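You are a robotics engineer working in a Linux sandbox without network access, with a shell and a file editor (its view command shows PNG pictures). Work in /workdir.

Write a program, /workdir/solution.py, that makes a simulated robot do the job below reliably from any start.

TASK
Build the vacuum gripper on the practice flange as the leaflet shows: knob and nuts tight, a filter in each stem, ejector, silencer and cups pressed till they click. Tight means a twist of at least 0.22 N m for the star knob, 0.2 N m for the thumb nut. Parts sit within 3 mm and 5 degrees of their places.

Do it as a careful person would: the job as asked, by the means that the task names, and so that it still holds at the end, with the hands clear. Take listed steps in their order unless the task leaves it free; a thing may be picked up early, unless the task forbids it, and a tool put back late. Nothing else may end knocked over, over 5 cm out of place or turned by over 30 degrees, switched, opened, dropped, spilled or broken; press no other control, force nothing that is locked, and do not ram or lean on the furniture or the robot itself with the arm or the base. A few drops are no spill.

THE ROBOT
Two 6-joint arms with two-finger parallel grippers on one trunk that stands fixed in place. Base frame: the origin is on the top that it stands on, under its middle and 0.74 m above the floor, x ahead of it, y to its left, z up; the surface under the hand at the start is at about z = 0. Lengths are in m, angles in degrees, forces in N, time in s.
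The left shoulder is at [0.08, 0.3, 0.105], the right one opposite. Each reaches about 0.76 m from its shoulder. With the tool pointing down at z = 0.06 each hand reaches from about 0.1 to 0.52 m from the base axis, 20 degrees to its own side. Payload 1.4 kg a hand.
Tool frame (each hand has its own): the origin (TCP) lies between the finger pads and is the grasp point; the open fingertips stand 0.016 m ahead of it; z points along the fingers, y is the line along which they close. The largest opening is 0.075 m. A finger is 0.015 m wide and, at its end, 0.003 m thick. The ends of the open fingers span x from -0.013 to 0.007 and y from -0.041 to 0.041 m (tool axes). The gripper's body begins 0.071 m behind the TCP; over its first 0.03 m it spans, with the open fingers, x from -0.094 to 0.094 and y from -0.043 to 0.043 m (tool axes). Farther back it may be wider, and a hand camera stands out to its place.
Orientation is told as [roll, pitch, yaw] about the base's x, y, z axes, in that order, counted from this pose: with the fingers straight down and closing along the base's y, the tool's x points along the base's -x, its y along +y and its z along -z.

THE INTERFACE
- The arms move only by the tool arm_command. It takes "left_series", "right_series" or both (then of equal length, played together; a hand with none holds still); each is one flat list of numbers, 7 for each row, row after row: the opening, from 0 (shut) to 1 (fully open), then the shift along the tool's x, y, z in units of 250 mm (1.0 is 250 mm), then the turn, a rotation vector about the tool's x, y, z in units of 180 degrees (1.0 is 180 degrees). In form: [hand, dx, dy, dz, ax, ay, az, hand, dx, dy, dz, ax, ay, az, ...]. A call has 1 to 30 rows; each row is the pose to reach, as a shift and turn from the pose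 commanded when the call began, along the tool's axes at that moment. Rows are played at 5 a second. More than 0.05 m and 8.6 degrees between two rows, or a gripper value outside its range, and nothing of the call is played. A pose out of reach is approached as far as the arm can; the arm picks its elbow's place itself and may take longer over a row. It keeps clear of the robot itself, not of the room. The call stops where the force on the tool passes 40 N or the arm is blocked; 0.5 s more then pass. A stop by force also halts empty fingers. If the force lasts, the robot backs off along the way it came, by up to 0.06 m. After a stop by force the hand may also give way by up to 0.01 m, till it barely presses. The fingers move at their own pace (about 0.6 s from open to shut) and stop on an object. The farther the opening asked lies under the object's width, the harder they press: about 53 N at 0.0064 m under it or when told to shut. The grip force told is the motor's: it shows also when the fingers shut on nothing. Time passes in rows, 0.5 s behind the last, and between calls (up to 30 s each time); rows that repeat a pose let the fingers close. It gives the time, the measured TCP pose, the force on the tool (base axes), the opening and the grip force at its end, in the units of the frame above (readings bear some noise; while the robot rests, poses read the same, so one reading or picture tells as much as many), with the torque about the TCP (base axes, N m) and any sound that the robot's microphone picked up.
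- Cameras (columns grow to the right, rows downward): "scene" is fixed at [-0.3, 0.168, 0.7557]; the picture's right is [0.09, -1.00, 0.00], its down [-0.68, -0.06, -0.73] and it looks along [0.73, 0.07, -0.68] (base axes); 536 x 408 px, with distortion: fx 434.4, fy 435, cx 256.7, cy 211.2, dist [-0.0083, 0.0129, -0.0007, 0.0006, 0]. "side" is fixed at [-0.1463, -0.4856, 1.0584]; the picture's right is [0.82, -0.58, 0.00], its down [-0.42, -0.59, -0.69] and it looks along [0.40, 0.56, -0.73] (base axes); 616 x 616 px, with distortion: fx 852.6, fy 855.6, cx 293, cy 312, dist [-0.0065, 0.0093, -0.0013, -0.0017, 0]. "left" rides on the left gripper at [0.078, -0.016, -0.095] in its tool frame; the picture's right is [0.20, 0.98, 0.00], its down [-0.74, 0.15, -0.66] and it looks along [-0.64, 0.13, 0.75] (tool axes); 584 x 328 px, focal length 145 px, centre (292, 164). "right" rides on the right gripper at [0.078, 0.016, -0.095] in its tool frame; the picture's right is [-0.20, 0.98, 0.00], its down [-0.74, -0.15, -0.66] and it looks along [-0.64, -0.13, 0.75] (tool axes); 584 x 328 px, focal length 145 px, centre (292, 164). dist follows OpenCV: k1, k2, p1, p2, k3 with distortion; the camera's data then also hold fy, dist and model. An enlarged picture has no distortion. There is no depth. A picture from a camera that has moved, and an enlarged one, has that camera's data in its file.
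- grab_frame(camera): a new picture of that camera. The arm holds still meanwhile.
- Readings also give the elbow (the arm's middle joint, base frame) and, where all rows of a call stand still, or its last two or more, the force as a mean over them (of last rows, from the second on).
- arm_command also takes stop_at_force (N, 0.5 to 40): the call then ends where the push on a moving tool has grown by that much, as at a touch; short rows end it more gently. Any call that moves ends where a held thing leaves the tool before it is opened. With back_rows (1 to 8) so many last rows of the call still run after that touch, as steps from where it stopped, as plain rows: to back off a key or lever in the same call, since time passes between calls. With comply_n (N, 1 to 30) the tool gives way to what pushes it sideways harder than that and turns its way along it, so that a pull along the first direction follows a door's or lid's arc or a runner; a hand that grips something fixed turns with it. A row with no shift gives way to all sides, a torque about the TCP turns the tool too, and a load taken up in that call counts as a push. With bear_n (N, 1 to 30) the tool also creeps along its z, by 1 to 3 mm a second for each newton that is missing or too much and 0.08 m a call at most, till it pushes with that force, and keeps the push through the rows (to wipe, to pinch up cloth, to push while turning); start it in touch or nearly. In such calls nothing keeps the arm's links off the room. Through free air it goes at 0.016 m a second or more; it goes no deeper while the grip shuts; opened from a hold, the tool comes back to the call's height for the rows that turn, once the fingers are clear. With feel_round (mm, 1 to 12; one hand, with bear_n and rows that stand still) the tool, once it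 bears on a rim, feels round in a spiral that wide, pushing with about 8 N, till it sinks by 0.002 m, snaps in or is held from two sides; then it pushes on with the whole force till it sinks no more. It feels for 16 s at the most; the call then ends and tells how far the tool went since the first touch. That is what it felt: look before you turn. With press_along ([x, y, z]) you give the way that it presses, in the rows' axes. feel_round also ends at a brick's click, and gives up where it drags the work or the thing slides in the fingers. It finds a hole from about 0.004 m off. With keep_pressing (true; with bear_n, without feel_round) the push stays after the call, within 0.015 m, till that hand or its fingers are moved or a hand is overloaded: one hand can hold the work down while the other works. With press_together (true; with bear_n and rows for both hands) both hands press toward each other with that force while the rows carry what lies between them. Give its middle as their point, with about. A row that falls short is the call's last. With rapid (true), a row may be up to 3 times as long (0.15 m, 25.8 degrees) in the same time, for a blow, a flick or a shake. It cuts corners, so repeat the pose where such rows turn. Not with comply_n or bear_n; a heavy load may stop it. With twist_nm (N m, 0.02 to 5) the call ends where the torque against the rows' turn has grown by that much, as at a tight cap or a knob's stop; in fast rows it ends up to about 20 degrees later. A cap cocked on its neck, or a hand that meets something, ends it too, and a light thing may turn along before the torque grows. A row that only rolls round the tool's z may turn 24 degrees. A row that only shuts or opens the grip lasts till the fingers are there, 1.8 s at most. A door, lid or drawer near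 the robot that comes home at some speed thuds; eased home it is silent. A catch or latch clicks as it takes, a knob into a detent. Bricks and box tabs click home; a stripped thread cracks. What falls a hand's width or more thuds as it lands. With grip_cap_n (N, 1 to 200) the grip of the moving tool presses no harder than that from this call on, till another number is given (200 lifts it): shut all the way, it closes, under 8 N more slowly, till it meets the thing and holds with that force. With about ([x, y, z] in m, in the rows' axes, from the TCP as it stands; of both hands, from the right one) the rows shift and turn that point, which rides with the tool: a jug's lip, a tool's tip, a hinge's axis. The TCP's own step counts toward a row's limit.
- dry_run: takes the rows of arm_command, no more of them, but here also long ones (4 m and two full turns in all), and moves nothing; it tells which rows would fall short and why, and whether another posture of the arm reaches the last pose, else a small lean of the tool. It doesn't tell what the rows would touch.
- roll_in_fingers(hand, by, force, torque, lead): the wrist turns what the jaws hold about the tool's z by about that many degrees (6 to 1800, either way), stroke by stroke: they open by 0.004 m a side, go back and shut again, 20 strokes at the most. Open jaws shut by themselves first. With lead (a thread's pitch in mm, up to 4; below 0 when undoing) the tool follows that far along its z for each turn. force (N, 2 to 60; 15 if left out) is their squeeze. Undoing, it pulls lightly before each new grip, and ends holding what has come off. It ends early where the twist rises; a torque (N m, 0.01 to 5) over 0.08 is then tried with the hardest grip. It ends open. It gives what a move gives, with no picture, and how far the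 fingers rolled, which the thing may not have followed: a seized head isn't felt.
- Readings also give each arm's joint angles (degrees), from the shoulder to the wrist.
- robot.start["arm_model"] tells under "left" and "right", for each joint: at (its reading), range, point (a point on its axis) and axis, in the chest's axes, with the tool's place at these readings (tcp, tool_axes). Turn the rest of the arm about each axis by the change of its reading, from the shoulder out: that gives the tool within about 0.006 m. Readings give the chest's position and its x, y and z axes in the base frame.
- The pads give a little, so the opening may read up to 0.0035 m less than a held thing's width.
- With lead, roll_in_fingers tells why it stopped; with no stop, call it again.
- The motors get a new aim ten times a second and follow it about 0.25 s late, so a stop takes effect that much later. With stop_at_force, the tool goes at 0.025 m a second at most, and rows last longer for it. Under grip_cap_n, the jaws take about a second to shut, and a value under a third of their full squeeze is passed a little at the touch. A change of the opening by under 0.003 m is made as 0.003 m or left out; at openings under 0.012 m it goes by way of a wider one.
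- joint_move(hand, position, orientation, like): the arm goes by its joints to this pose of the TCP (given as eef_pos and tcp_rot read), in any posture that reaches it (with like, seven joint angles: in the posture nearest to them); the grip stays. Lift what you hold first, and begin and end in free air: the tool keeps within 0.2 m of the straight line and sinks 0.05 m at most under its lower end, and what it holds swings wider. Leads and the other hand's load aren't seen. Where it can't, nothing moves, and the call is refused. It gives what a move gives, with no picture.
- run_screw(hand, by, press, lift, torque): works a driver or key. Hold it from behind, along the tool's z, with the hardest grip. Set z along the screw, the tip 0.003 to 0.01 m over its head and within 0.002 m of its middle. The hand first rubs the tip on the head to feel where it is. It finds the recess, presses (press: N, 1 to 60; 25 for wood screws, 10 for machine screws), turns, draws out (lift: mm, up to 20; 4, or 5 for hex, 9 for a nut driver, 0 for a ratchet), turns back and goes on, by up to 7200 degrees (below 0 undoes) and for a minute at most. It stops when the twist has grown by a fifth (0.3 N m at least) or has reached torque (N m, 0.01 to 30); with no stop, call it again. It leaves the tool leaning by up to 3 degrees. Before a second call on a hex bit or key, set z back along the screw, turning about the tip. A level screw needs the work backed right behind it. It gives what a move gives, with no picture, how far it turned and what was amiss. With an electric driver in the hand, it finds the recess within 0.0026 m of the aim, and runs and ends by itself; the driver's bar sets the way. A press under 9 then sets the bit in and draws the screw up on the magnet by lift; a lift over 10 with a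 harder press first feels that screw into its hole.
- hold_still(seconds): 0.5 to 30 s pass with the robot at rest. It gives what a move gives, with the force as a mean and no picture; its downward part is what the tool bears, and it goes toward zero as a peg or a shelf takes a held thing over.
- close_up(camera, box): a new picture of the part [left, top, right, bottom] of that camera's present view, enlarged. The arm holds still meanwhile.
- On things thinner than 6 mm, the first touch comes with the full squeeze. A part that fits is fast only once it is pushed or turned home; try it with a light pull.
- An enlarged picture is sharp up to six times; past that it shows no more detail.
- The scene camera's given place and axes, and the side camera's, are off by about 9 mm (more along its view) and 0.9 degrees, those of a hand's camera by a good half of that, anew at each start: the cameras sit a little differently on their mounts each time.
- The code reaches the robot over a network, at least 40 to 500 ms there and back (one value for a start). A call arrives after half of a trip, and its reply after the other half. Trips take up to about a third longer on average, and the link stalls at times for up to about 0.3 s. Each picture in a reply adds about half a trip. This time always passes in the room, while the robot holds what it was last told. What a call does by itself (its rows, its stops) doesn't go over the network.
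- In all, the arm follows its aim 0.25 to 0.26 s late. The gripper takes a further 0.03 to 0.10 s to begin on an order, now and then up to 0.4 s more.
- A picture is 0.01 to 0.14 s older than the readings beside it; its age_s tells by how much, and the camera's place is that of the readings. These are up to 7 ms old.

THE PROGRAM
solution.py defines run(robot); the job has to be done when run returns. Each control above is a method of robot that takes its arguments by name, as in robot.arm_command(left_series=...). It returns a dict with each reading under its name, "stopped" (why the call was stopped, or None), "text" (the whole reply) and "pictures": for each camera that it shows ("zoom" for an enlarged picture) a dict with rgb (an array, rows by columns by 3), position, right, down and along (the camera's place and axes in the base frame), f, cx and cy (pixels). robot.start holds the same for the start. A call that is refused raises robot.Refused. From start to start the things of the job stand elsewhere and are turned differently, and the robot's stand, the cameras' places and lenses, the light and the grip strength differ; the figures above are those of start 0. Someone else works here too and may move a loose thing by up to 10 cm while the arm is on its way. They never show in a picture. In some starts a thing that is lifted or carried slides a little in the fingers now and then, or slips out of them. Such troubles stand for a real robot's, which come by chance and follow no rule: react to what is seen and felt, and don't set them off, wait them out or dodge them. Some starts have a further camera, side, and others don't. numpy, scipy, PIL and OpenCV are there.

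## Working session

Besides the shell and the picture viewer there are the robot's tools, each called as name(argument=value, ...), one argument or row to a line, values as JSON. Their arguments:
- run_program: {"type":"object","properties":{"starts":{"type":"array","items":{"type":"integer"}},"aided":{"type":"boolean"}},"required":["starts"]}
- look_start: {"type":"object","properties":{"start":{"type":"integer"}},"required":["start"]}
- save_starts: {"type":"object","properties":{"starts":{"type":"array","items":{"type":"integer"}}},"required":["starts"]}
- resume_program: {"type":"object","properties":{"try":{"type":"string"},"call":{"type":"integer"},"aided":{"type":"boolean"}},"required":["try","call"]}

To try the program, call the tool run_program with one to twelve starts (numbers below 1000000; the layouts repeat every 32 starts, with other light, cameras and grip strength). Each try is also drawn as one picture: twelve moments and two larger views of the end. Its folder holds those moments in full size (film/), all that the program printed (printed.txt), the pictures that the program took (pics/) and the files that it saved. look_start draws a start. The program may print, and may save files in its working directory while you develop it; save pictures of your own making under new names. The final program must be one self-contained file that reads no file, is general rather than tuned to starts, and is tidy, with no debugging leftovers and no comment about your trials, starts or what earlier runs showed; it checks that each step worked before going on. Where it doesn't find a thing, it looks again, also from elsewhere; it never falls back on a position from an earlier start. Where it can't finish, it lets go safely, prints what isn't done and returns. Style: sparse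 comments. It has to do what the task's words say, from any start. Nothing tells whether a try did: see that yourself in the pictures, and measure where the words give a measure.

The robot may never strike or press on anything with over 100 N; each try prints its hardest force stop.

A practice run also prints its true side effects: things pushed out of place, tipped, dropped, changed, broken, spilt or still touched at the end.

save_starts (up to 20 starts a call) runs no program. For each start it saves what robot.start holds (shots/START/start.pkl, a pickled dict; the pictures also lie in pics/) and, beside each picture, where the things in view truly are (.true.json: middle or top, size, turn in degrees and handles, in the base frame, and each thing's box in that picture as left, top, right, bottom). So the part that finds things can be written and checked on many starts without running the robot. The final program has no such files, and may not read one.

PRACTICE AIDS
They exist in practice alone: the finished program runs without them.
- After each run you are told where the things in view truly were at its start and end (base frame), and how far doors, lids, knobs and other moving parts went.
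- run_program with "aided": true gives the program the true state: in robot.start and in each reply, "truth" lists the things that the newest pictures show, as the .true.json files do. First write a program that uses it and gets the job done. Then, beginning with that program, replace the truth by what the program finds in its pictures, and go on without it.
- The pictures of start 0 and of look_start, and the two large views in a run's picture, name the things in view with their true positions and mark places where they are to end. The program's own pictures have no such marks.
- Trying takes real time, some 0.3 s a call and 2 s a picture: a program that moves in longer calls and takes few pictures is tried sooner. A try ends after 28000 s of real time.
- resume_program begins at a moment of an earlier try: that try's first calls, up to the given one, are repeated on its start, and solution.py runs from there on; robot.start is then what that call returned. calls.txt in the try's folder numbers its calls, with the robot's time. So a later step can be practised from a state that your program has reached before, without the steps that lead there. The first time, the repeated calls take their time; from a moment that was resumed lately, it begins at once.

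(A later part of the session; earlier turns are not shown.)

```bash
cd /workdir; cat src/world.py src/room.py src/arm.py
```

```text
# ---------------------------------------------------------------- one Kalman filter over arms, cameras and things

class Node:
    """A pose, local to a parent's; its six error terms are a shift and a turn in the parent's axes."""
    size = 6

    def __init__(self, local, parent=None):
        self.local, self.parent = local, parent

    @property
    def T(self):
        return self.local if self.parent is None else self.parent.T @ self.local

    @property
    def p(self):
        return self.T[:3, 3]

    def motion(self, n, at):
        """Shift (of the point at) and turn of this node for each term of the state."""
        J = np.zeros((6, n)) if self.parent is None else self.parent.motion(n, at)
        R = np.eye(3) if self.parent is None else self.parent.T[:3, :3]
        J[:, self.terms] = np.hstack([np.vstack([R, 0 * R]), turns(R.T, at - self.p)])
        return J

    def correct(self, x):
        self.local = nudged(self.local, x)


def turns(axes, arms):
    return np.hstack([np.cross(axes, arms), axes]).T


class Thing(Node):
    def __init__(self, kind, local, parent=None):
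        super().__init__(local, parent)
        self.kind, self.shape = kind, SHAPES[kind]

    def body(self):
        return Body(self.kind, self.T)


class Camera(Node):
    def __init__(self, name, picture, parent=None):
        self.name, self.lens = name, View(picture)
        self.mount = self.lens.T
        if parent:
            self.mount = pose(camera_place(name), parent.read[:3, :3].T @ self.lens.T[:3, :3])
            self.offset = self.lens.T[:3, 3] - apply(parent.read, camera_place(name))
        super().__init__(self.mount, parent)

    def reading(self, view):
        """The tool's reading when a hand's picture was taken; the two differ by an offset in base axes."""
        T = view.T @ inv(self.mount)
        self.offset += 0.3 * np.clip(T[:3, 3] - self.parent.read[:3, 3] - self.offset, -0.0005, 0.0005)
        return pose(T[:3, 3] - self.offset, T[:3, :3])

    def box(self, points, most):
        """The part of the picture that holds the points, enlarged so many times at most."""
        lens = self.lens
        size = np.array([lens.w, lens.h])
        uv = np.clip(lens.pixels(apply(inv(self.T), points)), 0, size)
        extent = size * np.clip((np.ptp(uv, axis=0) / size).max(), 1 / most, 1)
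        corner = np.clip((uv.min(0) + uv.max(0) - extent) / 2, 0, size - extent)
        return [int(round(v)) for v in (*corner, *(corner + extent))]


MID = np.radians([0, 45, 80, 45, 0, 0])
STRAIGHTEST = math.radians(22)
MASSES = np.array([[0, 0, 0, 0], [1, 0.8, 0.4, 0.7], [0, 1.4, 0.7, 1.2], [0, 0, 2.4, 4.2], [0, 0, 0, 10], [0, 0, 0, 0]])
WOBBLE = np.diag(spread(0.9, 0.8, 0.2, 0.2))


class Tool(Node):
    """The true tool pose. Terms: a shift that the joints make up, the base's lean, the joints' offsets,
    gains and sags, and a wobble that fades as the arm moves."""
    size = 30
    prior = np.concatenate([np.diag(spread(3.5, 3.5, 0.8, 0.6)), np.radians([1.0, 1.0, 1.2, 2.5, 1.8, 2]), np.full(6, 0.004),
                            np.radians([0, 0.7, 0.7, 0.7, 0.5, 0]), WOBBLE])

    def __init__(self, hand, read, q):
        super().__init__(None)
        self.hand, self.values = hand, np.zeros(self.size)
        self.set_reading(read, q)

    def first_spread(self):
        """Whatever the joints' errors, the tool starts within millimetres of its reading."""
        S = np.diag(self.prior)
        S[:3, 3:24] -= self.own_motion(self.p)[:3, 3:24] * self.prior[3:24]
        return S

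    def joint_terms(self, q):
        points, axes, T = chain(self.hand, q)
        J = turns(axes, T[:3, 3] - points)
        shift = np.linalg.solve(J.T @ J + 0.011 ** 2 * np.eye(6), J.T[:, :3])
        arms = MASSES @ np.vstack([points[2:5], apply(T, [-CRANK, 0, -0.1])]) - MASSES.sum(1)[:, None] * points
        sag = arms[:, 0] * axes[:, 1] - arms[:, 1] * axes[:, 0]
        return np.hstack([shift, np.zeros((6, 3)), np.eye(6), np.diag(q - MID), np.diag(sag)])

    def true_joints(self, q):
        return q + self.joint_terms(q) @ self.values[:24]

    def model(self, q):
        T = forward(self.hand, self.true_joints(q))
        return nudged(nudged(T, np.r_[0, 0, 0, self.values[3:6]], foot(self.hand)), self.values[24:])

    def set_reading(self, read, q):
        self.read, self.q = read, q
        self.local = self.model(q) @ inv(forward(self.hand, q)) @ read

    def joints_for(self, T):
        """The joint readings at which the tool truly has this pose, or None."""
        goal = inverse(self.hand, nudged(nudged(T, -self.values[24:]), np.r_[0, 0, 0, -self.values[3:6]], foot(self.hand)))
        if goal is None or goal[2] < STRAIGHTEST:
            return None
        q = goal + max(0, 0.8 - goal[2]) * np.array([0, -0.5, 1, -0.5, 0, 0])
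        for turn in range(24):
            miss = goal - self.true_joints(q)
            q = q + (miss if turn < 5 else miss / 2)
            if np.abs(miss).max() < 3e-4:
                return q
        return None

    def own_motion(self, at):
        points, axes, _ = chain(self.hand, self.true_joints(self.q))
        J = turns(axes, at - points) @ self.joint_terms(self.q)
        J[:, 3:6] = turns(np.eye(3), at - foot(self.hand))
        return np.hstack([J, np.eye(6)[:, :3], turns(np.eye(3), at - self.p)])

    def motion(self, n, at):
        J = np.zeros((6, n))
        J[:, self.terms] = self.own_motion(at)
        return J

    def correct(self, x):
        self.values = self.values + x
        self.set_reading(self.read, self.q)


class Belief:
    def __init__(self):
        self.nodes, self.P = [], np.zeros((0, 0))

    def add(self, node, spread):
        n = len(self.P)
        node.terms = slice(n, n + node.size)
        self.nodes.append(node)
        self.P = np.pad(self.P, (0, node.size))
        self.loosen(node, spread)
        return node

    def loosen(self, node, spread):
        self.P[node.terms, node.terms] += spread @ spread.T

    def remove(self, node):
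        keep = np.r_[:node.terms.start, node.terms.stop:len(self.P)]
        self.P, self.nodes = self.P[np.ix_(keep, keep)], [n for n in self.nodes if n is not node]
        for later in self.nodes:
            if later.terms.start > node.terms.start:
                later.terms = slice(later.terms.start - node.size, later.terms.stop - node.size)

    def sighted(self, node, camera, oblong):
        """A new node on the table was placed by a camera's picture, so it shares that camera's errors."""
        J, sight = camera.motion(len(self.P), node.p), node.p - camera.p
        A = np.eye(len(self.P))
        A[node.terms] += np.vstack([J[:3] - np.outer(sight / sight[2], J[2]), 0 * J[:2], oblong * J[5]])
        self.P = A @ self.P @ A.T

    def attach(self, node, parent, local, spread):
        node.parent, node.local = parent, local
        self.P[node.terms], self.P[:, node.terms] = 0, 0
        self.loosen(node, spread)

    def moved(self, tool, read, q):
        way = np.abs(q - tool.q) @ [0.45, 0.45, 0.35, 0.2, 0.15, 0.08]
        keep = math.exp(-way / 0.25 - 0.03 * min(1.0, way / 0.002))
        wobble = slice(tool.terms.stop - 6, tool.terms.stop)
        self.P[wobble] *= keep
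        self.P[:, wobble] *= keep
        self.P[wobble, wobble] += np.diag((1 - keep ** 2) * WOBBLE ** 2)
        tool.values[-6:] *= keep
        tool.set_reading(read, q)

    def relative(self, node, other):
        n = len(self.P)
        return node.motion(n, node.p) - other.motion(n, node.p)

    def doubt(self, node, other):
        """How far, at one sigma, a node's place may be off as seen from another."""
        J = self.relative(node, other)[:3]
        return math.sqrt(np.linalg.eigvalsh(J @ self.P @ J.T)[-1])

    def fit(self, view, things, others, wide):
        """Fits things to a view within the present doubt; the result can then be accepted."""
        camera = view.camera
        view.T = camera.T
        J = np.vstack([self.relative(t, camera) for t in things])
        C = J @ self.P @ J.T
        for k, thing in enumerate(things):
            sight = np.r_[thing.p - camera.p, 0, 0, 0]
            floor = spread(0.08, 0.08, 0.1, 0.05)
            C[6 * k:6 * k + 6, 6 * k:6 * k + 6] += floor @ floor + np.outer(sight, sight) * 0.002 ** 2
        root = np.linalg.cholesky(C)
        fit = Fit(view, [t.body() for t in things], root, others, wide)
        fit.gain = np.linalg.solve(root, J @ self.P).T
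        return fit

    def accept(self, fit):
        x = fit.gain @ fit.x
        self.P = self.P - fit.gain @ (np.eye(len(fit.x)) - fit.cov) @ fit.gain.T
        for node in self.nodes:
            node.correct(x[node.terms])


# ---------------------------------------------------------------- room for the arm

def balls(a, b, radius, n):
    return np.linspace([*a, radius], [*b, radius], n)


def placed(T, local):
    return np.column_stack([apply(T, local[:, :3]), local[:, 3]])


def apart(a, b):
    return (np.linalg.norm(a[:, None, :3] - b[:, :3], axis=2) - a[:, 3:] - b[:, 3]).min()


def rims(spheres, eye, margin):
    """For each ball, points round its outline as seen from the eye."""
    sight = spheres[:, :3] - eye
    a = np.cross(sight, [0.1, 0.2, 1])
    b = np.cross(sight, a)
    turn = np.linspace(0, 2 * math.pi, 12, endpoint=False)[:, None, None]
    ring = np.cos(turn) * a / np.linalg.norm(a, axis=1)[:, None] + np.sin(turn) * b / np.linalg.norm(b, axis=1)[:, None]
    return np.moveaxis(spheres[:, :3] + ring * (spheres[:, 3:] + margin), 0, 1)


def finger_balls():
    z, x0, x1, y0, y1 = np.array(FINGER, float).T
    out = []
    for at in (11.5, 5, -2, -10, -18, -28, -38, -52):
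        a, b, inner, outer = (np.interp(at, z, side) for side in (x0, x1, y0, y1))
        r = (outer - inner) / 2
        out.append(balls((a + r, inner + r, at), (b - r, inner + r, at), r, math.ceil((b - a) / (r + 5))))
    return np.vstack(out) * MM


FINGER_BALLS = finger_balls()
PALM_BALLS = np.vstack([balls((x, -32, -76), (x, 32, -76), 18, 4) for x in (-6, -31, -57, -82)]
                       + [balls((-44, 0, -105), (-44, 0, -150), 34, 3), [(-85, 0, -102, 22)]]) * MM
MAST = np.vstack([balls((0, 0, 0.01), (0, 0, 0.06), 0.052, 3), balls((-0.01, 0, 0.11), (-0.16, 0, 0.54), 0.028, 16),
                  [(-0.15, 0, 0.6, 0.04), (-0.11, 0, 0.66, 0.11)]])
WRIST_MOTOR = np.array([-0.06, 0, 0.06])


def body_balls(hand):
    """The hand behind its fingers, and its camera, as balls (x, y, z, radius) in the tool frame."""
    camera = camera_place(hand)
    return np.vstack([PALM_BALLS, balls((-0.015, 0, -0.135), camera, 0.01, 7), [*camera, 0.019]])


def sole_balls(hand):
    """What meets the table first when the hand leans: the palm's corners, the fingers' heels and the camera."""
    corners = [(x, s * y, z, 0) for s in (-1, 1) for x, y, z in ((-94, 43, -71), (8, 43, -71), (-91, 23, -51))]
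    return np.vstack([np.array(corners) * MM, [*camera_place(hand), 0.0145]])


def link_balls(hand, q):
    """Balls for the column and upper arm, and for the forearm and wrist."""
    base, shoulder, elbow, wrist, cross, _ = chain(hand, q)[0]
    crook = elbow + rz(q[0]) @ ry(q[1] + q[2]) @ [-0.06, 0, 0]
    motor = wrist + rz(q[0]) @ ry(q[1:4].sum()) @ WRIST_MOTOR
    return (np.vstack([balls(base * [1, 1, 0.3], base, 0.048, 3), balls(shoulder, elbow, 0.038, 7)]),
            np.vstack([balls(elbow, crook, 0.052, 2), balls(crook, wrist, 0.036, 6), balls(wrist, cross, 0.044, 3), [[*motor, 0.05]]]))


SAFE_LOW = np.maximum(LOW, np.radians([-180, -180, 32, -180, -180, -180]))
LIFTS = np.radians([6, 12, 20, 30])
TUCKED = np.radians([[5, 85, 80, 0], [-22, 75, 85, 0]])


class Room:
    """What an arm has to keep clear of, as boxes with rounded edges. A strain is 0 with room to spare and 1 at a touch."""

    def __init__(self, arm, bodies):
        self.arm = arm
        solids = [(b.T, s) for b in list(bodies) + arm.cell.furniture() for s in b.shape.solids]
        spheres = np.vstack([MAST] + [a.balls() for a in arm.cell.arms if a is not arm])
        self.centres = np.vstack([[apply(T, s.centre) for T, s in solids], spheres[:, :3]])
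        self.axes = np.array([T[:3, :3] for T, _ in solids] + [np.eye(3)] * len(spheres))
        self.sizes = np.array([[*(s.half - s.corner), (s.z1 - s.z0) / 2, s.corner, 0] for _, s in solids]
                              + [[0, 0, 0, 0, r + 0.012] for r in spheres[:, 3]])
        self.body, self.sole = body_balls(arm.hand), sole_balls(arm.hand)

    def gaps(self, spheres, among=slice(None)):
        """From each box (rows) to each ball (columns)."""
        sizes = self.sizes[among]
        d = np.abs((spheres[:, :3] - self.centres[among, None]) @ self.axes[among]) - sizes[:, None, :3]
        x, y, z = d[..., 0], d[..., 1], d[..., 2]
        flat = np.hypot(np.maximum(x, 0), np.maximum(y, 0)) + np.minimum(np.maximum(x, y), 0) - sizes[:, 3:4]
        return np.hypot(np.maximum(flat, 0), np.maximum(z, 0)) + np.minimum(np.maximum(flat, z), 0) - sizes[:, 4:] - spheres[:, 3]

    def clearance(self, points):
        return self.gaps(np.column_stack([points, np.zeros(len(points))])).min(0)

    def crowding(self, q, T, width, margins, load=None):
        """The strain of the arm and what it carries, given the margins wanted for the fingers and for the rest."""
        finger = FINGER_BALLS + [0, width / 2, 0, 0]
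        tips = np.vstack([finger, finger * [1, -1, 1, 1]] + ([] if load is None else [load]))
        hand = placed(T, np.vstack([tips, self.body]))
        margin = np.where(np.arange(len(hand)) < len(tips), *margins)
        upper, fore = link_balls(self.arm.hand, q)
        coarse = self.gaps(np.vstack([placed(T, np.array([[-0.02, 0, -0.05, 0.17]])), upper[5:], fore]))
        gaps = self.gaps(hand, coarse[:, 0] < 0).min(0, initial=1.0)
        low = placed(T, self.sole) if load is None else hand
        level = (low[:, 2] - low[:, 3]).min() / margins[1]
        return 1 - min(1.0, (gaps / margin).min(), level, coarse[:, 1:].min() / 0.035, (apart(hand, upper) - 0.014) / 0.025)

    def strain(self, T, width, rises=(0.0,), limit=math.inf):
        """The strain of a working pose and of those above it, the joints' limits included."""
        worst = 0.0
        for rise in rises:
            U = raised(T, rise)
            q = self.arm.tool.joints_for(U)
            slack = -1.0 if q is None else min(3 * (q - SAFE_LOW)[2], (q - LOW).min() * 3, (HIGH - q).min() * 4) / 0.6
            if slack < 0:
                return math.inf
            worst = max(worst, 1 - slack, 0.25 - 0.57 * (q - SAFE_LOW)[2], self.crowding(q, U, width, (0.008, 0.018)))
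            if worst > limit:
                break
        return worst

    def route(self, goal):
        """Joint vectors that lead to the goal with room to spare: straight, or by way of raised ones."""
        arm = self.arm
        load = np.zeros((0, 4))
        if arm.held:
            points = apply(arm.held.local, arm.held.shape.points[::1 + len(arm.held.shape.points) // 80])
            load = np.column_stack([points, np.zeros(len(points))])
        width = arm.width if arm.held else max(arm.width, arm.grip * OPENING)
        outs, ins = ([q] + [q - [0, a, 0, 0, 0, 0] for a in LIFTS] + [np.r_[q[0], tuck, q[5]] for tuck in TUCKED] for q in (arm.aim, goal))
        stations, known = outs + ins, {}
        tips = [forward(arm.hand, q) for q in stations]

        def length(a, b):
            d = gap(tips[a], tips[b])
            return max(np.linalg.norm(d[:3]) / 0.04, np.linalg.norm(d[3:]) / 0.135)

        def strains(a, b):
            if (a, b) not in known:
                n = math.ceil(1.6 * length(a, b)) + 1
                path = np.linspace(stations[a], stations[b], n + 1)[1:n + (b != len(outs))]
                known[a, b] = [self.crowding(q, arm.tool.model(q), width, (0.03, 0.035), load) for q in path]
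            return known[a, b]

        def legs(i, j):
            stops = list(dict.fromkeys([0, i, len(outs) + j, len(outs)]))
            return list(zip(stops, stops[1:]))

        best = (math.inf, None, None)
        ways = [legs(i, j) for i in range(len(outs)) for j in range(len(ins))]
        for rows, way in sorted((sum(length(*leg) + 1 for leg in way), way) for way in ways):
            if rows > best[0]:
                break
            met = np.array([0.0] + [s for leg in way for s in strains(*leg)])
            best = min(best, (rows + 40 * (met ** 4).sum() + 300 * (met > 0.9).sum(), met.max(), way))
        note('route', best[2], 'cost %.0f worst %.2f' % best[:2])
        if best[1] > max(1, self.crowding(arm.aim, arm.tool.model(arm.aim), width, (0.03, 0.035), load)):
            raise Trouble('there is no free way')
        return [stations[b] for _, b in best[2] for _ in range(2)]


# ---------------------------------------------------------------- the arms and the cameras

OPENING = 0.075
SHAKE = np.radians([0.8, 0.8, -1.0, 1.0, 0.5, 0.5])
FRICTION = np.radians([0.2, 0.35, 0.35, 0.35, 0.2, 0.2])
STIFFNESS = np.array([80, 80, 80, 10, 10, 10.0])
PRESSES = (19, 21.5, 24, 26.5, 29, 31)
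FADE = [1.1, -1.0, 0.9, -0.8, 0.7, -0.6, 0.5, -0.35, 0.2, 0, 0]
LEAFLET = pose([0, 0, 0.139], rx(math.radians(60)))
WALL = pose([0, 0.51, 0])


def shares(hand, a, b, pace):
    """Shares of the way between two joint vectors that keep each row within the robot's limits."""
    n = 8 if np.abs(a - b).max() > 0.1 else 1
    probes = [forward(hand, a + (b - a) * k / n) for k in range(n + 1)]
    steps = np.array([gap(A, B) for A, B in zip(probes, probes[1:])])
    rows = max(np.linalg.norm(steps[:, :3], axis=1).max() / 0.04, np.linalg.norm(steps[:, 3:], axis=1).max() / 0.135)
    n = max(1, math.ceil(n * rows / pace))
    return np.arange(1, n + 1) / n


class Arm:
    def __init__(self, cell, hand):
        self.cell, self.hand, self.grip, self.held = cell, hand, 1.0, None
        belief, start = cell.belief, cell.robot.start
        self.tool = Tool(hand, *self.reading(start))
        belief.add(self.tool, self.tool.first_spread())
        self.camera = belief.add(Camera(hand, start['pictures'][hand], self.tool), spread(3.5, 3.5, 0.5, 0.5))
        self.fingers = [belief.add(Thing(kind, np.eye(4), self.tool), spread(0.1)) for kind in ('finger+', 'finger-')]
        self.take(start)
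        self.bias = np.zeros(6)
        self.resume()

    def reading(self, reply):
        h = self.hand
        read, told = pose(reply[h + '_eef_pos'], rpy_to_R(reply[h + '_tcp_rot'])), joints_of(h, reply[h + '_joint angles'])
        q = inverse(h, read)
        return read, q if q is not None and np.abs(q - told).max() < 0.01 else told

    def take(self, reply):
        h = self.hand
        self.cell.belief.moved(self.tool, *self.reading(reply))
        self.width = reply[h + '_gripper_width']
        self.force, self.torque = np.array(reply[h + '_wrist_force']), np.array(reply[h + '_wrist_torque'])
        for finger, sign in zip(self.fingers, (1, -1)):
            finger.local[1, 3] = sign * self.width / 2

    def resume(self):
        """The robot has taken its measured pose for the commanded one."""
        self.command, self.aim = self.tool.read, self.tool.q - self.bias

    @property
    def T(self):
        return self.tool.T

    def bearing(self, p):
        return math.atan2(p[1] - foot(self.hand)[1], p[0] - foot(self.hand)[0])

    def away(self, p):
        return math.hypot(*(p - foot(self.hand))[:2])

    def balls(self):
        return np.vstack([*link_balls(self.hand, self.tool.q), placed(self.T, body_balls(self.hand))])

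    def twist(self, p):
        """Torque on the tool about the upright through a point."""
        return float((self.torque + np.cross(self.tool.p - p, self.force))[2])

    def joints(self, T):
        q = self.tool.joints_for(T)
        if q is None or (q < LOW).any() or (q > HIGH).any():
            raise Trouble('a pose lies out of reach')
        return q

    def play(self, path, width=None, **options):
        """Commands a row for each joint vector, more where they lie far apart. True if a twist ended it."""
        if width is not None:
            self.grip = min(1.0, width / OPENING)
        rows, pace = [], 2 if options.get('rapid') else 1
        for a, b in zip([self.aim, *path], path):
            rows += [a + (b - a) * s for s in shares(self.hand, a + self.bias, b + self.bias, pace)]
        for k in range(0, len(rows), 30):
            series = []
            for q in rows[k:k + 30]:
                D = inv(self.command) @ forward(self.hand, q + self.bias)
                series += [self.grip, *(D[:3, 3] / 0.25), *(rotvec(D[:3, :3]) / math.pi)]
            reply = self.cell.call('arm_command', **{self.hand + '_series': [round(float(v), 6) for v in series]}, **options)
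            self.command, self.aim = forward(self.hand, q + self.bias), q
            stopped = reply['stopped'] or reply.get(self.hand + ' hand out of reach, approached as far as the arm can')
            if stopped:
                if 'measured one' not in stopped:
                    self.take_stand(reply)
                self.resume()
                if 'twist_nm' in options and 'torque' in stopped:
                    return True
                raise Trouble(f'the arm stopped ({stopped})')
        if self.held and self.width < 0.6 * PARTS[self.held.kind].width:
            raise Trouble(f'the {self.held.kind} left the fingers')
        return False

    def take_stand(self, reply):
        """Makes the measured pose the commanded one, after a call that left the two apart."""
        h = self.hand
        with contextlib.suppress(Trouble):
            self.cell.call('joint_move', hand=h, position=reply[h + '_eef_pos'], orientation=reply[h + '_tcp_rot'], like=reply[h + '_joint angles'])

    def straight(self, T, step):
        start = self.tool.model(self.aim)
        d = gap(start, T)
        n = max(1, math.ceil(max(np.linalg.norm(d[:3]) / step, np.linalg.norm(d[3:]) / 0.1)))
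        return [self.joints(between(start, T, k / n)) for k in range(1, n + 1)]

    def line(self, T, step=0.012):
        """A straight move, each joint led by as much as its friction holds it back."""
        path = self.straight(T, step)
        lead = FRICTION * np.tanh((path[-1] - self.tool.q) / FRICTION)
        self.play([q + lead for q in path + path[-1:]])

    def off(self, T):
        return np.linalg.norm(gap(self.T, T)[:3] * [1, 1, 0.4])

    def settle(self, T, within, tries=2):
        """Goes to a near pose with a fading shake, which leaves the joints in the middle of their friction."""
        for _ in range(tries):
            if self.off(T) < within:
                return
            *path, q = self.straight(T, 0.012)
            self.play(path + [q + a * SHAKE for a in FADE])
            miss = 0.7 * np.clip(q - self.tool.q, -0.03, 0.03)
            self.bias, self.aim = self.bias + miss, self.aim - miss

    def set_width(self, width, **options):
        self.play([self.aim], width, **options)

    def rise(self, height):
        """Goes up, drawing back as far as its reach demands."""
        back = rz(self.bearing(self.tool.p))[:, 0]
        for drawn in np.arange(0, 0.1, 0.005):
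            T = nudged(raised(self.T, height), np.r_[-drawn * back, 0, 0, 0])
            q = self.tool.joints_for(T)
            if q is not None and (q < HIGH).all() and (q > LOW).all():
                return self.line(T)
        self.play([self.aim - [0, height / 0.35, 0, 0, 0, 0]])

    def give(self, q, at):
        """How far the joints' springs yield for each newton that pushes up at a point."""
        points, axes, _ = chain(self.hand, q)
        return -turns(axes, at - points)[2] / STIFFNESS

    def can_press(self, T, at):
        """Whether the command for the hardest push from a pose stays near it, and clear of the arm itself."""
        q = self.tool.joints_for(T)
        if q is None:
            return False
        far = q + PRESSES[-1] * self.give(q, at)
        clear = apart(placed(forward(self.hand, far), body_balls(self.hand)), link_balls(self.hand, far)[0]) > 0.022
        return clear and abs(far - q)[3:5].max() < 0.35 and (far > LOW).all() and (far < HIGH).all()

    def press(self, at):
        """Pushes down at a point with growing force, through the joints' springs, till a click."""
        rest, before = self.tool.q - self.bias, 0
        give = self.give(rest, at)
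        for force in PRESSES:
            self.play([rest + f * give for f in (*np.arange(before + 4, force, 4), force, force)])
            before = force
            note('press', force, self.force, self.width, self.cell.heard)
            if self.cell.clicked():
                break
        self.play([rest + f * give for f in (0.6 * before, 0.3 * before, 0)])


class Cell:
    """The robot, and what it believes about itself and the things around it."""

    def __init__(self, robot):
        self.robot, self.belief, self.things, self.heard = robot, Belief(), [], []
        self.leaflets = [pose([x, 0.26, 0]) for x in (-0.06, 0.09)]
        pictures = robot.start['pictures']
        self.arms = [Arm(self, hand) for hand in SIDE]
        self.fixed = [self.belief.add(Camera(name, pictures[name]), spread(6, 6, 0.6, 0.6)) for name in ('side', 'scene') if name in pictures]

    def call(self, name, **arguments):
        try:
            reply = getattr(self.robot, name)(**arguments)
        except self.robot.Refused as refusal:
            raise Trouble(f'{name} was refused ({refusal})') from None
        if 'left_eef_pos' in reply:
            for arm in self.arms:
                arm.take(reply)
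        if reply.get('heard'):
            self.heard.append(str(reply['heard']))
        return reply

    def clicked(self):
        return any('snap' in sound or 'click' in sound for sound in self.heard)

    def add(self, kind, local, parent, doubt):
        self.things.append(self.belief.add(Thing(kind, local, parent), doubt))
        return self.things[-1]

    def forget(self, thing):
        for rider in [t for t in self.things if t.parent is thing]:
            self.forget(rider)
        self.things.remove(thing)
        self.belief.remove(thing)

    def all(self, kind):
        return [t for t in self.things if t.kind == kind]

    def furniture(self):
        """The arms' plinths, the wall behind the flange, and the leaflet wherever it may stand."""
        bodies = [Body('plinth', pose(foot(hand) * [1, 1, 0])) for hand in SIDE]
        for flange in self.all('flange'):
            bodies += [Body('wall', flange.T @ WALL)] + [Body('leaflet', flange.T @ T @ LEAFLET) for T in self.leaflets]
        return bodies

    def hands(self, but=()):
        return [b for arm in self.arms for b in [f.body() for f in arm.fingers if f not in but] + [Body('palm', arm.T)]]

    def view(self, camera, picture):
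        view = View(picture, camera.lens.white)
        if camera.parent:
            self.belief.moved(camera.parent, camera.reading(view), camera.parent.q)
        view.camera, view.T = camera, camera.T
        spheres = [MAST] + [link_balls(a.hand, a.tool.q)[0] if a.camera is camera else a.balls() for a in self.arms]
        view.blocked = view.outlines(rims(np.vstack(spheres), camera.p, 0.008))
        return view

    def snap(self, camera, at=None, radius=0.05):
        if at is None:
            return self.view(camera, self.call('grab_frame', camera=camera.name)['pictures'][camera.name])
        box = camera.box(at + radius * np.vstack([np.eye(3), -np.eye(3)]), 6)
        return self.view(camera, self.call('close_up', camera=camera.name, box=box)['pictures']['zoom'])

    def in_view(self, view, scale=0.0):
        """The things in the picture that show with at least so many pixels to the millimetre."""
        def shows(thing):
            C = apply(inv(view.T) @ thing.T, thing.shape.points)
            return ((C[:, 2] > 0.03) & view.free(view.pixels(C)) & (view.f[0] * MM > scale * np.linalg.norm(C, axis=1))).any()
        return [t for t in self.things if shows(t)]

    def fit(self, view, things, wide=True):
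        others = [t.body() for t in self.in_view(view) if t not in things]
        return self.belief.fit(view, things, others + self.hands(things), wide)

    def match(self, view, suspect=None, play=None, things=None):
        """Takes in what the view shows, and gives the support of each thing that should show; none has any in an unsound fit.
        A suspect thing may have shifted by the given play."""
        things = things or self.in_view(view, 0.3)
        if not things:
            return {}
        fit = self.fit(view, things)
        k = things.index(suspect) if suspect in things else None
        if k is not None and fit.count[k] >= 12 and fit.support[k] < 0.8:
            before = self.belief.P.copy()
            self.belief.loosen(suspect, play)
            other = self.fit(view, things)
            note('   loosened', suspect.kind, '%.2f -> %.2f' % (fit.support[k], other.support[k]))
            if other.sound() and other.support[k] > max(0.55, fit.support[k] + 0.15):
                fit = other
            else:
                self.belief.P = before
        draw(fit, things)
        if fit.sound():
            self.belief.accept(fit)
            view.T = view.camera.T
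        return {t: s * fit.sound() for t, s, n in zip(things, fit.support, fit.count) if n >= 12}

    def look(self, camera, at=None, radius=0.05, **options):
        return self.match(self.snap(camera, at, radius), **options)
```

```bash
cd /workdir; cat src/find.py src/plan.py
```

```text
# ---------------------------------------------------------------- finding things

# For each kind that stands on the table: how many there are, its colour, and the height (mm) at which its outline is sought.
STOCK = {'flange': (1, 'dark', 7), 'frame': (1, 'blue', 14), 'tray': (1, 'wood', 13), 'keeper': (2, 'dark', 14),
         'cup': (4, 'green', 20), 'knob': (1, 'dark', 11), 'nut': (2, 'yellow', 11)}
POCKETS = ([('stem', (48 * k - 96, 25, TRAY_TOP)) for k in range(4)] + [('filter', (48 * k - 96, -25, 4)) for k in range(4)]
           + [('silencer', (96, -25, TRAY_TOP)), ('ejector', (96, 25, TRAY_TOP))])
RED_AT = {'frame': (PORT_AT, 0, FRAME_THICK), 'tray': (96, 25, 30)}
OBLONG = ('flange', 'frame', 'tray', 'keeper')

# Coloured patches on the leaflet, in mm from its middle.
PRINT = {'green': [(83, -80), (166, -80), (83, -131), (166, -131), (-40, -69), (-61, -86), (7, -88), (-11, -106), (-113, -64)],
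         'blue': [(-77, 84), (-54, 76), (-31, 68), (110, -105), (136, -105)], 'dark': [(-183, 69), (-122, 62), (-150, 52), (55, 80)]}


def colour_map(view, colour):
    """From 1 where the picture has that colour to -1 where it hasn't."""
    image = cv2.GaussianBlur(view.image, (0, 0), 0.7)
    level = image.mean(2)
    r, g, b = np.moveaxis(image / (level[..., None] + 0.05), 2, 0)
    excess = {'blue': lambda: b - r - 0.5, 'green': lambda: g - (r + b) / 2 - 0.3, 'red': lambda: r - g - 0.8, 'wood': lambda: r - b - 0.25,
              'yellow': lambda: np.minimum((r + g) / 2 - b - 0.55, 0.8 - r + g),
              'dark': lambda: np.minimum(0.5 - level, 0.4 - np.abs(r - b) - np.abs(g - (r + b) / 2))}[colour]()
    return np.clip(excess / 0.1, -1, 1)


def sample(view, image, P):
    C = apply(inv(view.T), P)
    uv = np.where(C[..., 2:] > 0.03, view.pixels(C), -9).clip(-9, 9999).astype(np.float32)
    return cv2.remap(image, uv, None, cv2.INTER_LINEAR)


def template(kind, yaw, pitch):
    """Weights that add up to 1/2 over a kind's coloured outline and to -1/2 over a ring round it."""
    shape = SHAPES[kind]
    n = int((shape.radius + 0.022) / pitch)
    P = np.dstack([*np.meshgrid(*[np.arange(-n, n + 1) * pitch] * 2), np.zeros((2 * n + 1,) * 2)]) @ rz(yaw)
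    own, other = np.zeros((2, 2 * n + 1, 2 * n + 1), bool)
    for solid in shape.solids:
        mask = own if solid.cue == STOCK[kind][1] else other
        mask |= solid.inside(P + solid.centre[2] * UP)
    away = cv2.distanceTransform(np.uint8(~own), cv2.DIST_L2, 3) * pitch
    ring, own = (away > 0.008) & (away < 0.022), own & ~other
    return np.float32(own / own.sum() - ring / ring.sum()) / 2


def on_bench(flange, P):
    """Whether points lie where parts can stand, and not behind the leaflet with its pictures of them."""
    x, y, _ = np.moveaxis(apply(inv(flange.T), P), -1, 0)
    return (np.abs(x) < 0.65) & (y > -0.45) & (y < np.where(np.abs(x) < 0.24, 0.19, 0.3))


def candidates(cell, view, kind, most=4):
    """Poses at which the view seems to show a new thing of that kind, the likeliest first."""
    _, colour, height = STOCK[kind]
    known = [t.body() for t in cell.things] + cell.hands()
    covered = cv2.dilate(np.uint8(view.outlines([p for b in known for p in b.pieces()]) | view.blocked), np.ones((3, 3)))
    pitch = max(0.003, SHAPES[kind].radius / 22)
    x, y = np.meshgrid(np.arange(-0.05, 1.05, pitch), np.arange(-0.85, 0.85, pitch))
    P = np.dstack([x, y, np.full_like(x, height * MM)])
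    signs = sample(view, np.where(covered, np.float32(0), colour_map(view, colour)), P)
    signs *= view.T[2, 3] > 0.35 * np.linalg.norm(P - view.T[:3, 3], axis=2)
    yaws = np.radians(np.arange(0, 180, 7.5)) if kind in OBLONG else [0.0]
    scores = np.array([cv2.filter2D(signs, -1, template(kind, yaw, pitch), borderType=cv2.BORDER_CONSTANT) for yaw in yaws])
    score = scores.max(0)
    for flange in cell.all('flange'):
        score *= on_bench(flange, P)
    found, taken = [], [t.p for t in cell.all(kind)]
    while len(found) < most:
        for p in taken:
            score[np.hypot(x - p[0], y - p[1]) < max(0.035, 0.7 * SHAPES[kind].radius)] = 0
        k = np.unravel_index(score.argmax(), score.shape)
        if score[k] < (0.4 if kind == 'tray' else 0.5):
            break
        found.append(pose([x[k], y[k], 0], rz(yaws[scores[:, k[0], k[1]].argmax()])))
        note('   candidate', kind, show(found[-1]), '%.2f' % score[k])
        taken = [P[k]]
    return found


def right_way(cell, view, kind, T):
    """Of a pose and its half turn: the flange faces the robot, and frame and tray have a red end."""
    def merit(T):
        if kind == 'flange':
            return T[:2, 1] @ T[:2, 3]
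        patch = np.mgrid[-12:13:3, -12:13:3, 0:1][..., 0].T * MM + np.array(RED_AT[kind]) * MM
        return sample(view, red, apply(T, patch)).mean() + 0.05 * T[:3, 0] @ cell.all('flange')[0].T[:3, 0]
    red = colour_map(view, 'red')
    return max(T, T @ pose(R=rz(math.pi)), key=merit) if kind == 'flange' or kind in RED_AT else T


def confirm(cell, camera, kind, T):
    """Takes a thing in, if a close-up shows its edges."""
    view = cell.snap(camera, T[:3, 3], SHAPES[kind].radius + 0.025)
    T = right_way(cell, view, kind, T)
    if kind == 'keeper':
        thing = cell.add(kind, raised(T, REST_TOP * MM / 2), None, spread(4, 6, 2, 5))
    else:
        thing = cell.add(kind, T, None, spread(4, 0.2, 0.1, 5 * (kind in OBLONG)))
    cell.belief.sighted(thing, camera, kind in OBLONG)
    fit = cell.fit(view, [thing])
    draw(fit, [thing])
    twice = any(np.linalg.norm(t.p - fit.bodies[0].T[:3, 3]) < 0.02 for t in cell.all(kind)[:-1])
    if twice or fit.support[0] < 0.6 or fit.count[0] < (150 if kind == 'flange' else 80 if kind in OBLONG else 50):
        cell.forget(thing)
        return None
    cell.belief.accept(fit)
    return thing


def find_leaflet(view, flange):
    """How well the leaflet's print fits the view, and the pose in the flange's frame at which it does."""
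    shifts = np.mgrid[-0.12:0.14:0.004, 0.2:0.34:0.004, 0:1].reshape(3, -1, 1).transpose(1, 2, 0)
    maps = {colour: cv2.GaussianBlur((colour_map(view, colour) + 1) / 2 * ~view.blocked, (0, 0), 1) for colour in PRINT}
    best = 0.0, None
    for yaw in np.radians(np.arange(-8, 9)):
        turned = pose(R=rz(yaw)) @ LEAFLET
        score = np.hstack([sample(view, maps[colour], apply(flange.T, shifts + apply(turned, np.pad(points, ((0, 0), (0, 1))) * MM)))
                           for colour, points in PRINT.items()]).mean(1)
        if score.max() > best[0]:
            best = score.max(), pose(shifts[score.argmax(), 0], rz(yaw))
    return best


# ---------------------------------------------------------------- planning

# Per kind, in mm: the fingertips' height over the part's origin, its width in the grip, the opening to come at it with,
# and the heights over its seat at which it meets what takes it and at which it comes to rest.
Part = collections.namedtuple('Part', 'floor width opening entry rest')
PARTS = {kind: Part(*np.array(sizes) * MM) for kind, sizes in {
    'frame': (5, 48, 68, 30, 0), 'knob': (6, 34, 48, 14, 7), 'stem': (19, 21, 36, 10, 0), 'keeper': (1.5, 33, 50, 36, 0),
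    'nut': (7, 25, 37, 12, 5), 'silencer': (15, 17, 33, 10, 0), 'ejector': (15, 21, 36, 10, 0), 'filter': (18, 10.5, 26, 12, 0),
    'cup': (13, 38, 58, 20, 0)}.items()}
THREADS = {'knob': (1.25 * MM, 0.55), 'nut': (1.0 * MM, 0.45)}  # pitch, and the twist to read (N m), friction included
SNAPS = ('silencer', 'ejector', 'cup')
HEADINGS = {'frame': (0.0, math.pi), 'keeper': (math.pi / 2, -math.pi / 2)}
TILTS = np.radians([16, 10, 22, 28, 3, 33, 37, 41, 45, -6, -14])
HOVER, APPROACH = 0.045, 0.028
HOOK = np.array([0.002, 0, 0.012])

# The tool's pose in the part's frame, the part's turn in its seat, and how far the hand can turn it on from there.
Grip = collections.namedtuple('Grip', 'cost hold turn stroke tilt', defaults=(0, 0, 0))
NO_GRIP = Grip(math.inf, None)
Drag = collections.namedtuple('Drag', 'tips end angles play')


class Seat(Node):
    """A place for a part, on a thing or on the table."""

    def __init__(self, kind, local, parent=None, entry=0.0, final=False):
        super().__init__(local, parent)
        self.kind, self.entry, self.final = kind, entry, final
        self.part, self.grip, self.done, self.failed = None, NO_GRIP, False, []


def stance(kind, heading, tilt):
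    R = tool_axes(heading, tilt)
    p = -0.012 * R[:, 2]
    p[2] = PARTS[kind].floor + 0.013 * math.cos(tilt) + 0.007 * abs(math.sin(tilt))
    return pose(p, R)


def best_heading(room, kind, T, tilt, rises, limit, headings):
    """The cost and heading of the handiest stance at a part's pose."""
    bearing, best = room.arm.bearing(T[:3, 3]) - yaw_of(T), (math.inf, 0.0)
    for cost, heading in sorted((0.12 * abs(wrap(h - bearing)), h) for h in headings or bearing + np.radians(np.arange(-105, 106, 15))):
        if cost >= best[0]:
            break
        strain = room.strain(T @ stance(kind, heading, tilt), PARTS[kind].opening, rises, min(limit, best[0] - cost))
        if strain < limit:
            best = min(best, (cost + strain, heading))
    return best


def best_stroke(room, kind, T, tilt, rises, limit):
    """The cost, first heading and length of the longest clockwise stroke at a seat."""
    bearing, step = room.arm.bearing(T[:3, 3]) - yaw_of(T), math.radians(10)
    first, best = None, (math.inf, 0.0, 0.0)
    for heading in bearing + step * np.arange(10, -11, -1):
        if room.strain(T @ stance(kind, heading, tilt), PARTS[kind].opening, rises if first is None else rises[:1], limit) >= limit:
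            first = None
        elif first is None:
            first = heading
        elif first - heading > 4.5 * step:
            best = min(best, (1.5 / (first - heading), first, first - heading))
    return best


def taking_cost(arm, kind, T, bodies, limit, tilts=TILTS):
    room = Room(arm, bodies + [Body(kind, T)])
    return min(best_heading(room, kind, T, tilt, (0, HOVER), limit, HEADINGS.get(kind))[0] + abs(tilt) for tilt in tilts)


def pressing_hold(arm, part, bodies):
    """The handiest hold from which a seated part can be pressed home, or None."""
    room, found = Room(arm, bodies), []
    bearing = arm.bearing(part.p) - yaw_of(part.T)
    for tilt, slew in itertools.product(TILTS, np.radians(np.arange(-105, 106, 15))):
        hold = stance(part.kind, bearing + slew, tilt)
        if arm.can_press(part.T @ hold, part.p):
            strain = room.strain(part.T @ hold, PARTS[part.kind].opening, (0, HOVER / 2, HOVER), 0.95)
            if strain < 0.95:
                found.append((strain + abs(tilt - 0.2) + 0.12 * abs(slew), len(found), hold))
    return min(found)[2] if found else None


def plan(arm, source, seat, before, after, limit):
    """The best grip to take a part from a pose, among the bodies before, to a seat, among the bodies after."""
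    kind, best = seat.kind, NO_GRIP
    part, goal = Body(kind, source), Body(kind, seat.T)
    lift = np.vstack([apply(raised(source, rise), part.shape.points) for rise in (0.02, 0.035, 0.05, 0.07)])
    if Room(arm, before).clearance(lift).min() < 0.003:
        return best
    here, there = Room(arm, before + [part]), Room(arm, after + [goal])
    rises = (0, seat.entry, seat.entry + APPROACH)
    for tilt in TILTS:
        for headings in [[h] for h in HEADINGS[kind]] if kind == 'frame' else [HEADINGS.get(kind)]:
            cost = 0.5 * abs(tilt - TILTS[0]) + 0.3 * seat.failed.count(tilt) + 0.2 * (seat.final and kind in SNAPS and tilt > 0.5)
            if cost < best.cost:
                taking, heading = best_heading(here, kind, source, tilt, (0, HOVER / 2, HOVER), limit, headings)
                cost += taking
            if cost >= best.cost:
                continue
            if seat.final and kind in THREADS:
                giving, last, stroke = best_stroke(there, kind, seat.T, tilt, rises, limit)
            else:
                giving, last, stroke = *best_heading(there, kind, seat.T, tilt, rises, limit, headings), 0
            if cost + giving < best.cost:
                best = Grip(cost + giving, stance(kind, heading, tilt), last - heading, stroke, tilt)
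    return best


def free_spots(arm, part, bodies):
    """Poses on the bench with room around them for a part, the handiest first."""
    flange, room, shape = arm.cell.all('flange')[0], Room(arm, bodies), part.shape
    rim = shape.points[::1 + len(shape.points) // 40] * [1, 1, 0]
    turns, spots = np.radians([0, 25, -25] if part.kind in OBLONG else [0]), []
    for x, y, turn in itertools.product(np.arange(-0.39, 0.4, 0.03), np.arange(-0.3, 0.13, 0.03), turns):
        p = apply(flange.T, [x, y, 0]) * [1, 1, 0] - shape.bottom * UP
        if 0.22 < arm.away(p) < 0.44:
            T = pose(p, rz(min((arm.bearing(p) + turn - h for h in HEADINGS.get(part.kind, [0])), key=lambda a: abs(wrap(a - yaw_of(part.T))))))
            room_left = room.clearance(np.vstack([apply(T, rim + z * UP) for z in (0.01, 0.045)])).min()
            if room_left > 0.02 and apply(inv(flange.T) @ T, rim)[:, 1].min() > -0.33:
                spots.append((0.5 * np.linalg.norm(p - part.p) + 0.1 * abs(turn) - 5 * min(room_left, 0.06), len(spots), T))
    return [T for *_, T in sorted(spots)]


def hook_pose(arm, tip, slew, tilt, roll):
    R = tool_axes(arm.bearing(tip) + slew, tilt) @ rz(roll)
    return pose(tip - R @ HOOK, R)


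def hook_point(arm, keeper):
    """Where shut fingertips catch a keeper: in its nearer hole."""
    hole = min((apply(keeper.T, [0, s * STEM_AT[1] * MM, 0]) for s in (-1, 1)), key=arm.away)
    return hole + 0.001 * rz(arm.bearing(hole))[:, 0] + 0.003 * UP


def drag_path(arm, keeper, veer, bend):
    """Places of the fingertips, which sink to the table, veer aside for some steps and then head for the arm's foot,
    and poses of the keeper, which trails them."""
    tips, poses = [hook_point(arm, keeper)], [pose(keeper.p * [1, 1, 0])]
    for step in range(16):
        tip = (tips[-1] - 0.02 * rz(arm.bearing(tips[-1]) + veer * (step < bend))[:, 0]) * [1, 1, 0]
        x, y, _ = trail = unit(poses[-1][:3, 3] - tip)
        poses.append(pose(tip + 0.06 * trail, rz(math.atan2(x, -y))))
        tips.append(tip + max(0.0005, tips[-1][2] - 0.007) * UP)
    return tips, poses


def eased(arm, start, tip, slew, tilt, roll):
    """The hand straightens up as it comes nearer."""
    return hook_pose(arm, tip, slew, math.asin(max(0.4, math.sin(tilt) - 2.6 * (arm.away(start) - arm.away(tip)))), roll)


def hook_angles(room, start):
    """Slews, tilts and rolls at which the hand can hook a point, the handiest first."""
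    found = []
    for slew, roll in itertools.product(np.radians([0, -12, 12, -24, 24]), np.radians([-60, 60, -40, 40, -78, 78, -92, 92])):
        strains = [(room.strain(hook_pose(room.arm, start, slew, tilt, roll), 0, (0, 0.024), 1), tilt) for tilt in np.radians(np.arange(28, 73, 1.5))]
        cost, tilt = min((2 * strain + tilt if strain < 1 else math.inf, tilt) for strain, tilt in strains)
        if cost < math.inf:
            found.append((cost + 0.5 * abs(slew) + 0.3 * abs(abs(roll) - 1.05), slew, tilt, roll))
    return [angles for _, *angles in sorted(found)]


def plan_drag(arm, keeper, bodies, play):
    """The path and the hand's angles by which a far keeper can be drawn to where the hand can take it,
    even if it comes to lie turned by the play (degrees) and that many millimetres short."""
    start, room = hook_point(arm, keeper), Room(arm, bodies)
    outward, ways = unit((start - keeper.p) * [1, 1, 0]), []
    for veer, bend in [(0, 0)] + list(itertools.product(np.radians([-12, 12, -24, 24, -36, 36, -48, 48, -60]), (4, 9))):
        tips, poses = drag_path(arm, keeper, veer, bend)
        if (tips[1] - start) @ outward < 0.002:
            continue
        swept = np.array([apply(T, [[0, y, 0.005] for y in (-0.055, 0, 0.06)]) for T in poses])
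        margins = np.minimum.accumulate(room.clearance(swept[3:].reshape(-1, 3)).reshape(-1, 3).min(1))
        ways += [(0.3 * abs(veer) + 0.03 * n - 10 * min(margins[n - 3], 0.05), tips[:n + 1], poses[n])
                 for n in range(4, len(tips), 2) if margins[n - 3] > 0.027 and arm.away(poses[n][:3, 3]) < 0.61]
    choices = hook_angles(room, start)
    for limit, (_, tips, end) in itertools.product((0.6, 0.9), sorted(ways, key=lambda way: way[0]) if choices else []):
        short = play * MM * rz(arm.bearing(end[:3, 3]))[:, 0]
        ends = [end] + [nudged(end, np.r_[short, 0, 0, math.radians(s * play)]) for s in (-1, 1)]
        if all(taking_cost(arm, 'keeper', T, bodies, 0.6 if T is end else 0.8, np.radians([16, 28, 35, 41, 45])) < math.inf for T in ends):
            for angles in choices:
                if all(room.strain(eased(arm, start, tip, *angles), 0) < limit for tip in tips[:1:-2]):
                    return Drag(tips, end, angles, play)
    return None
```

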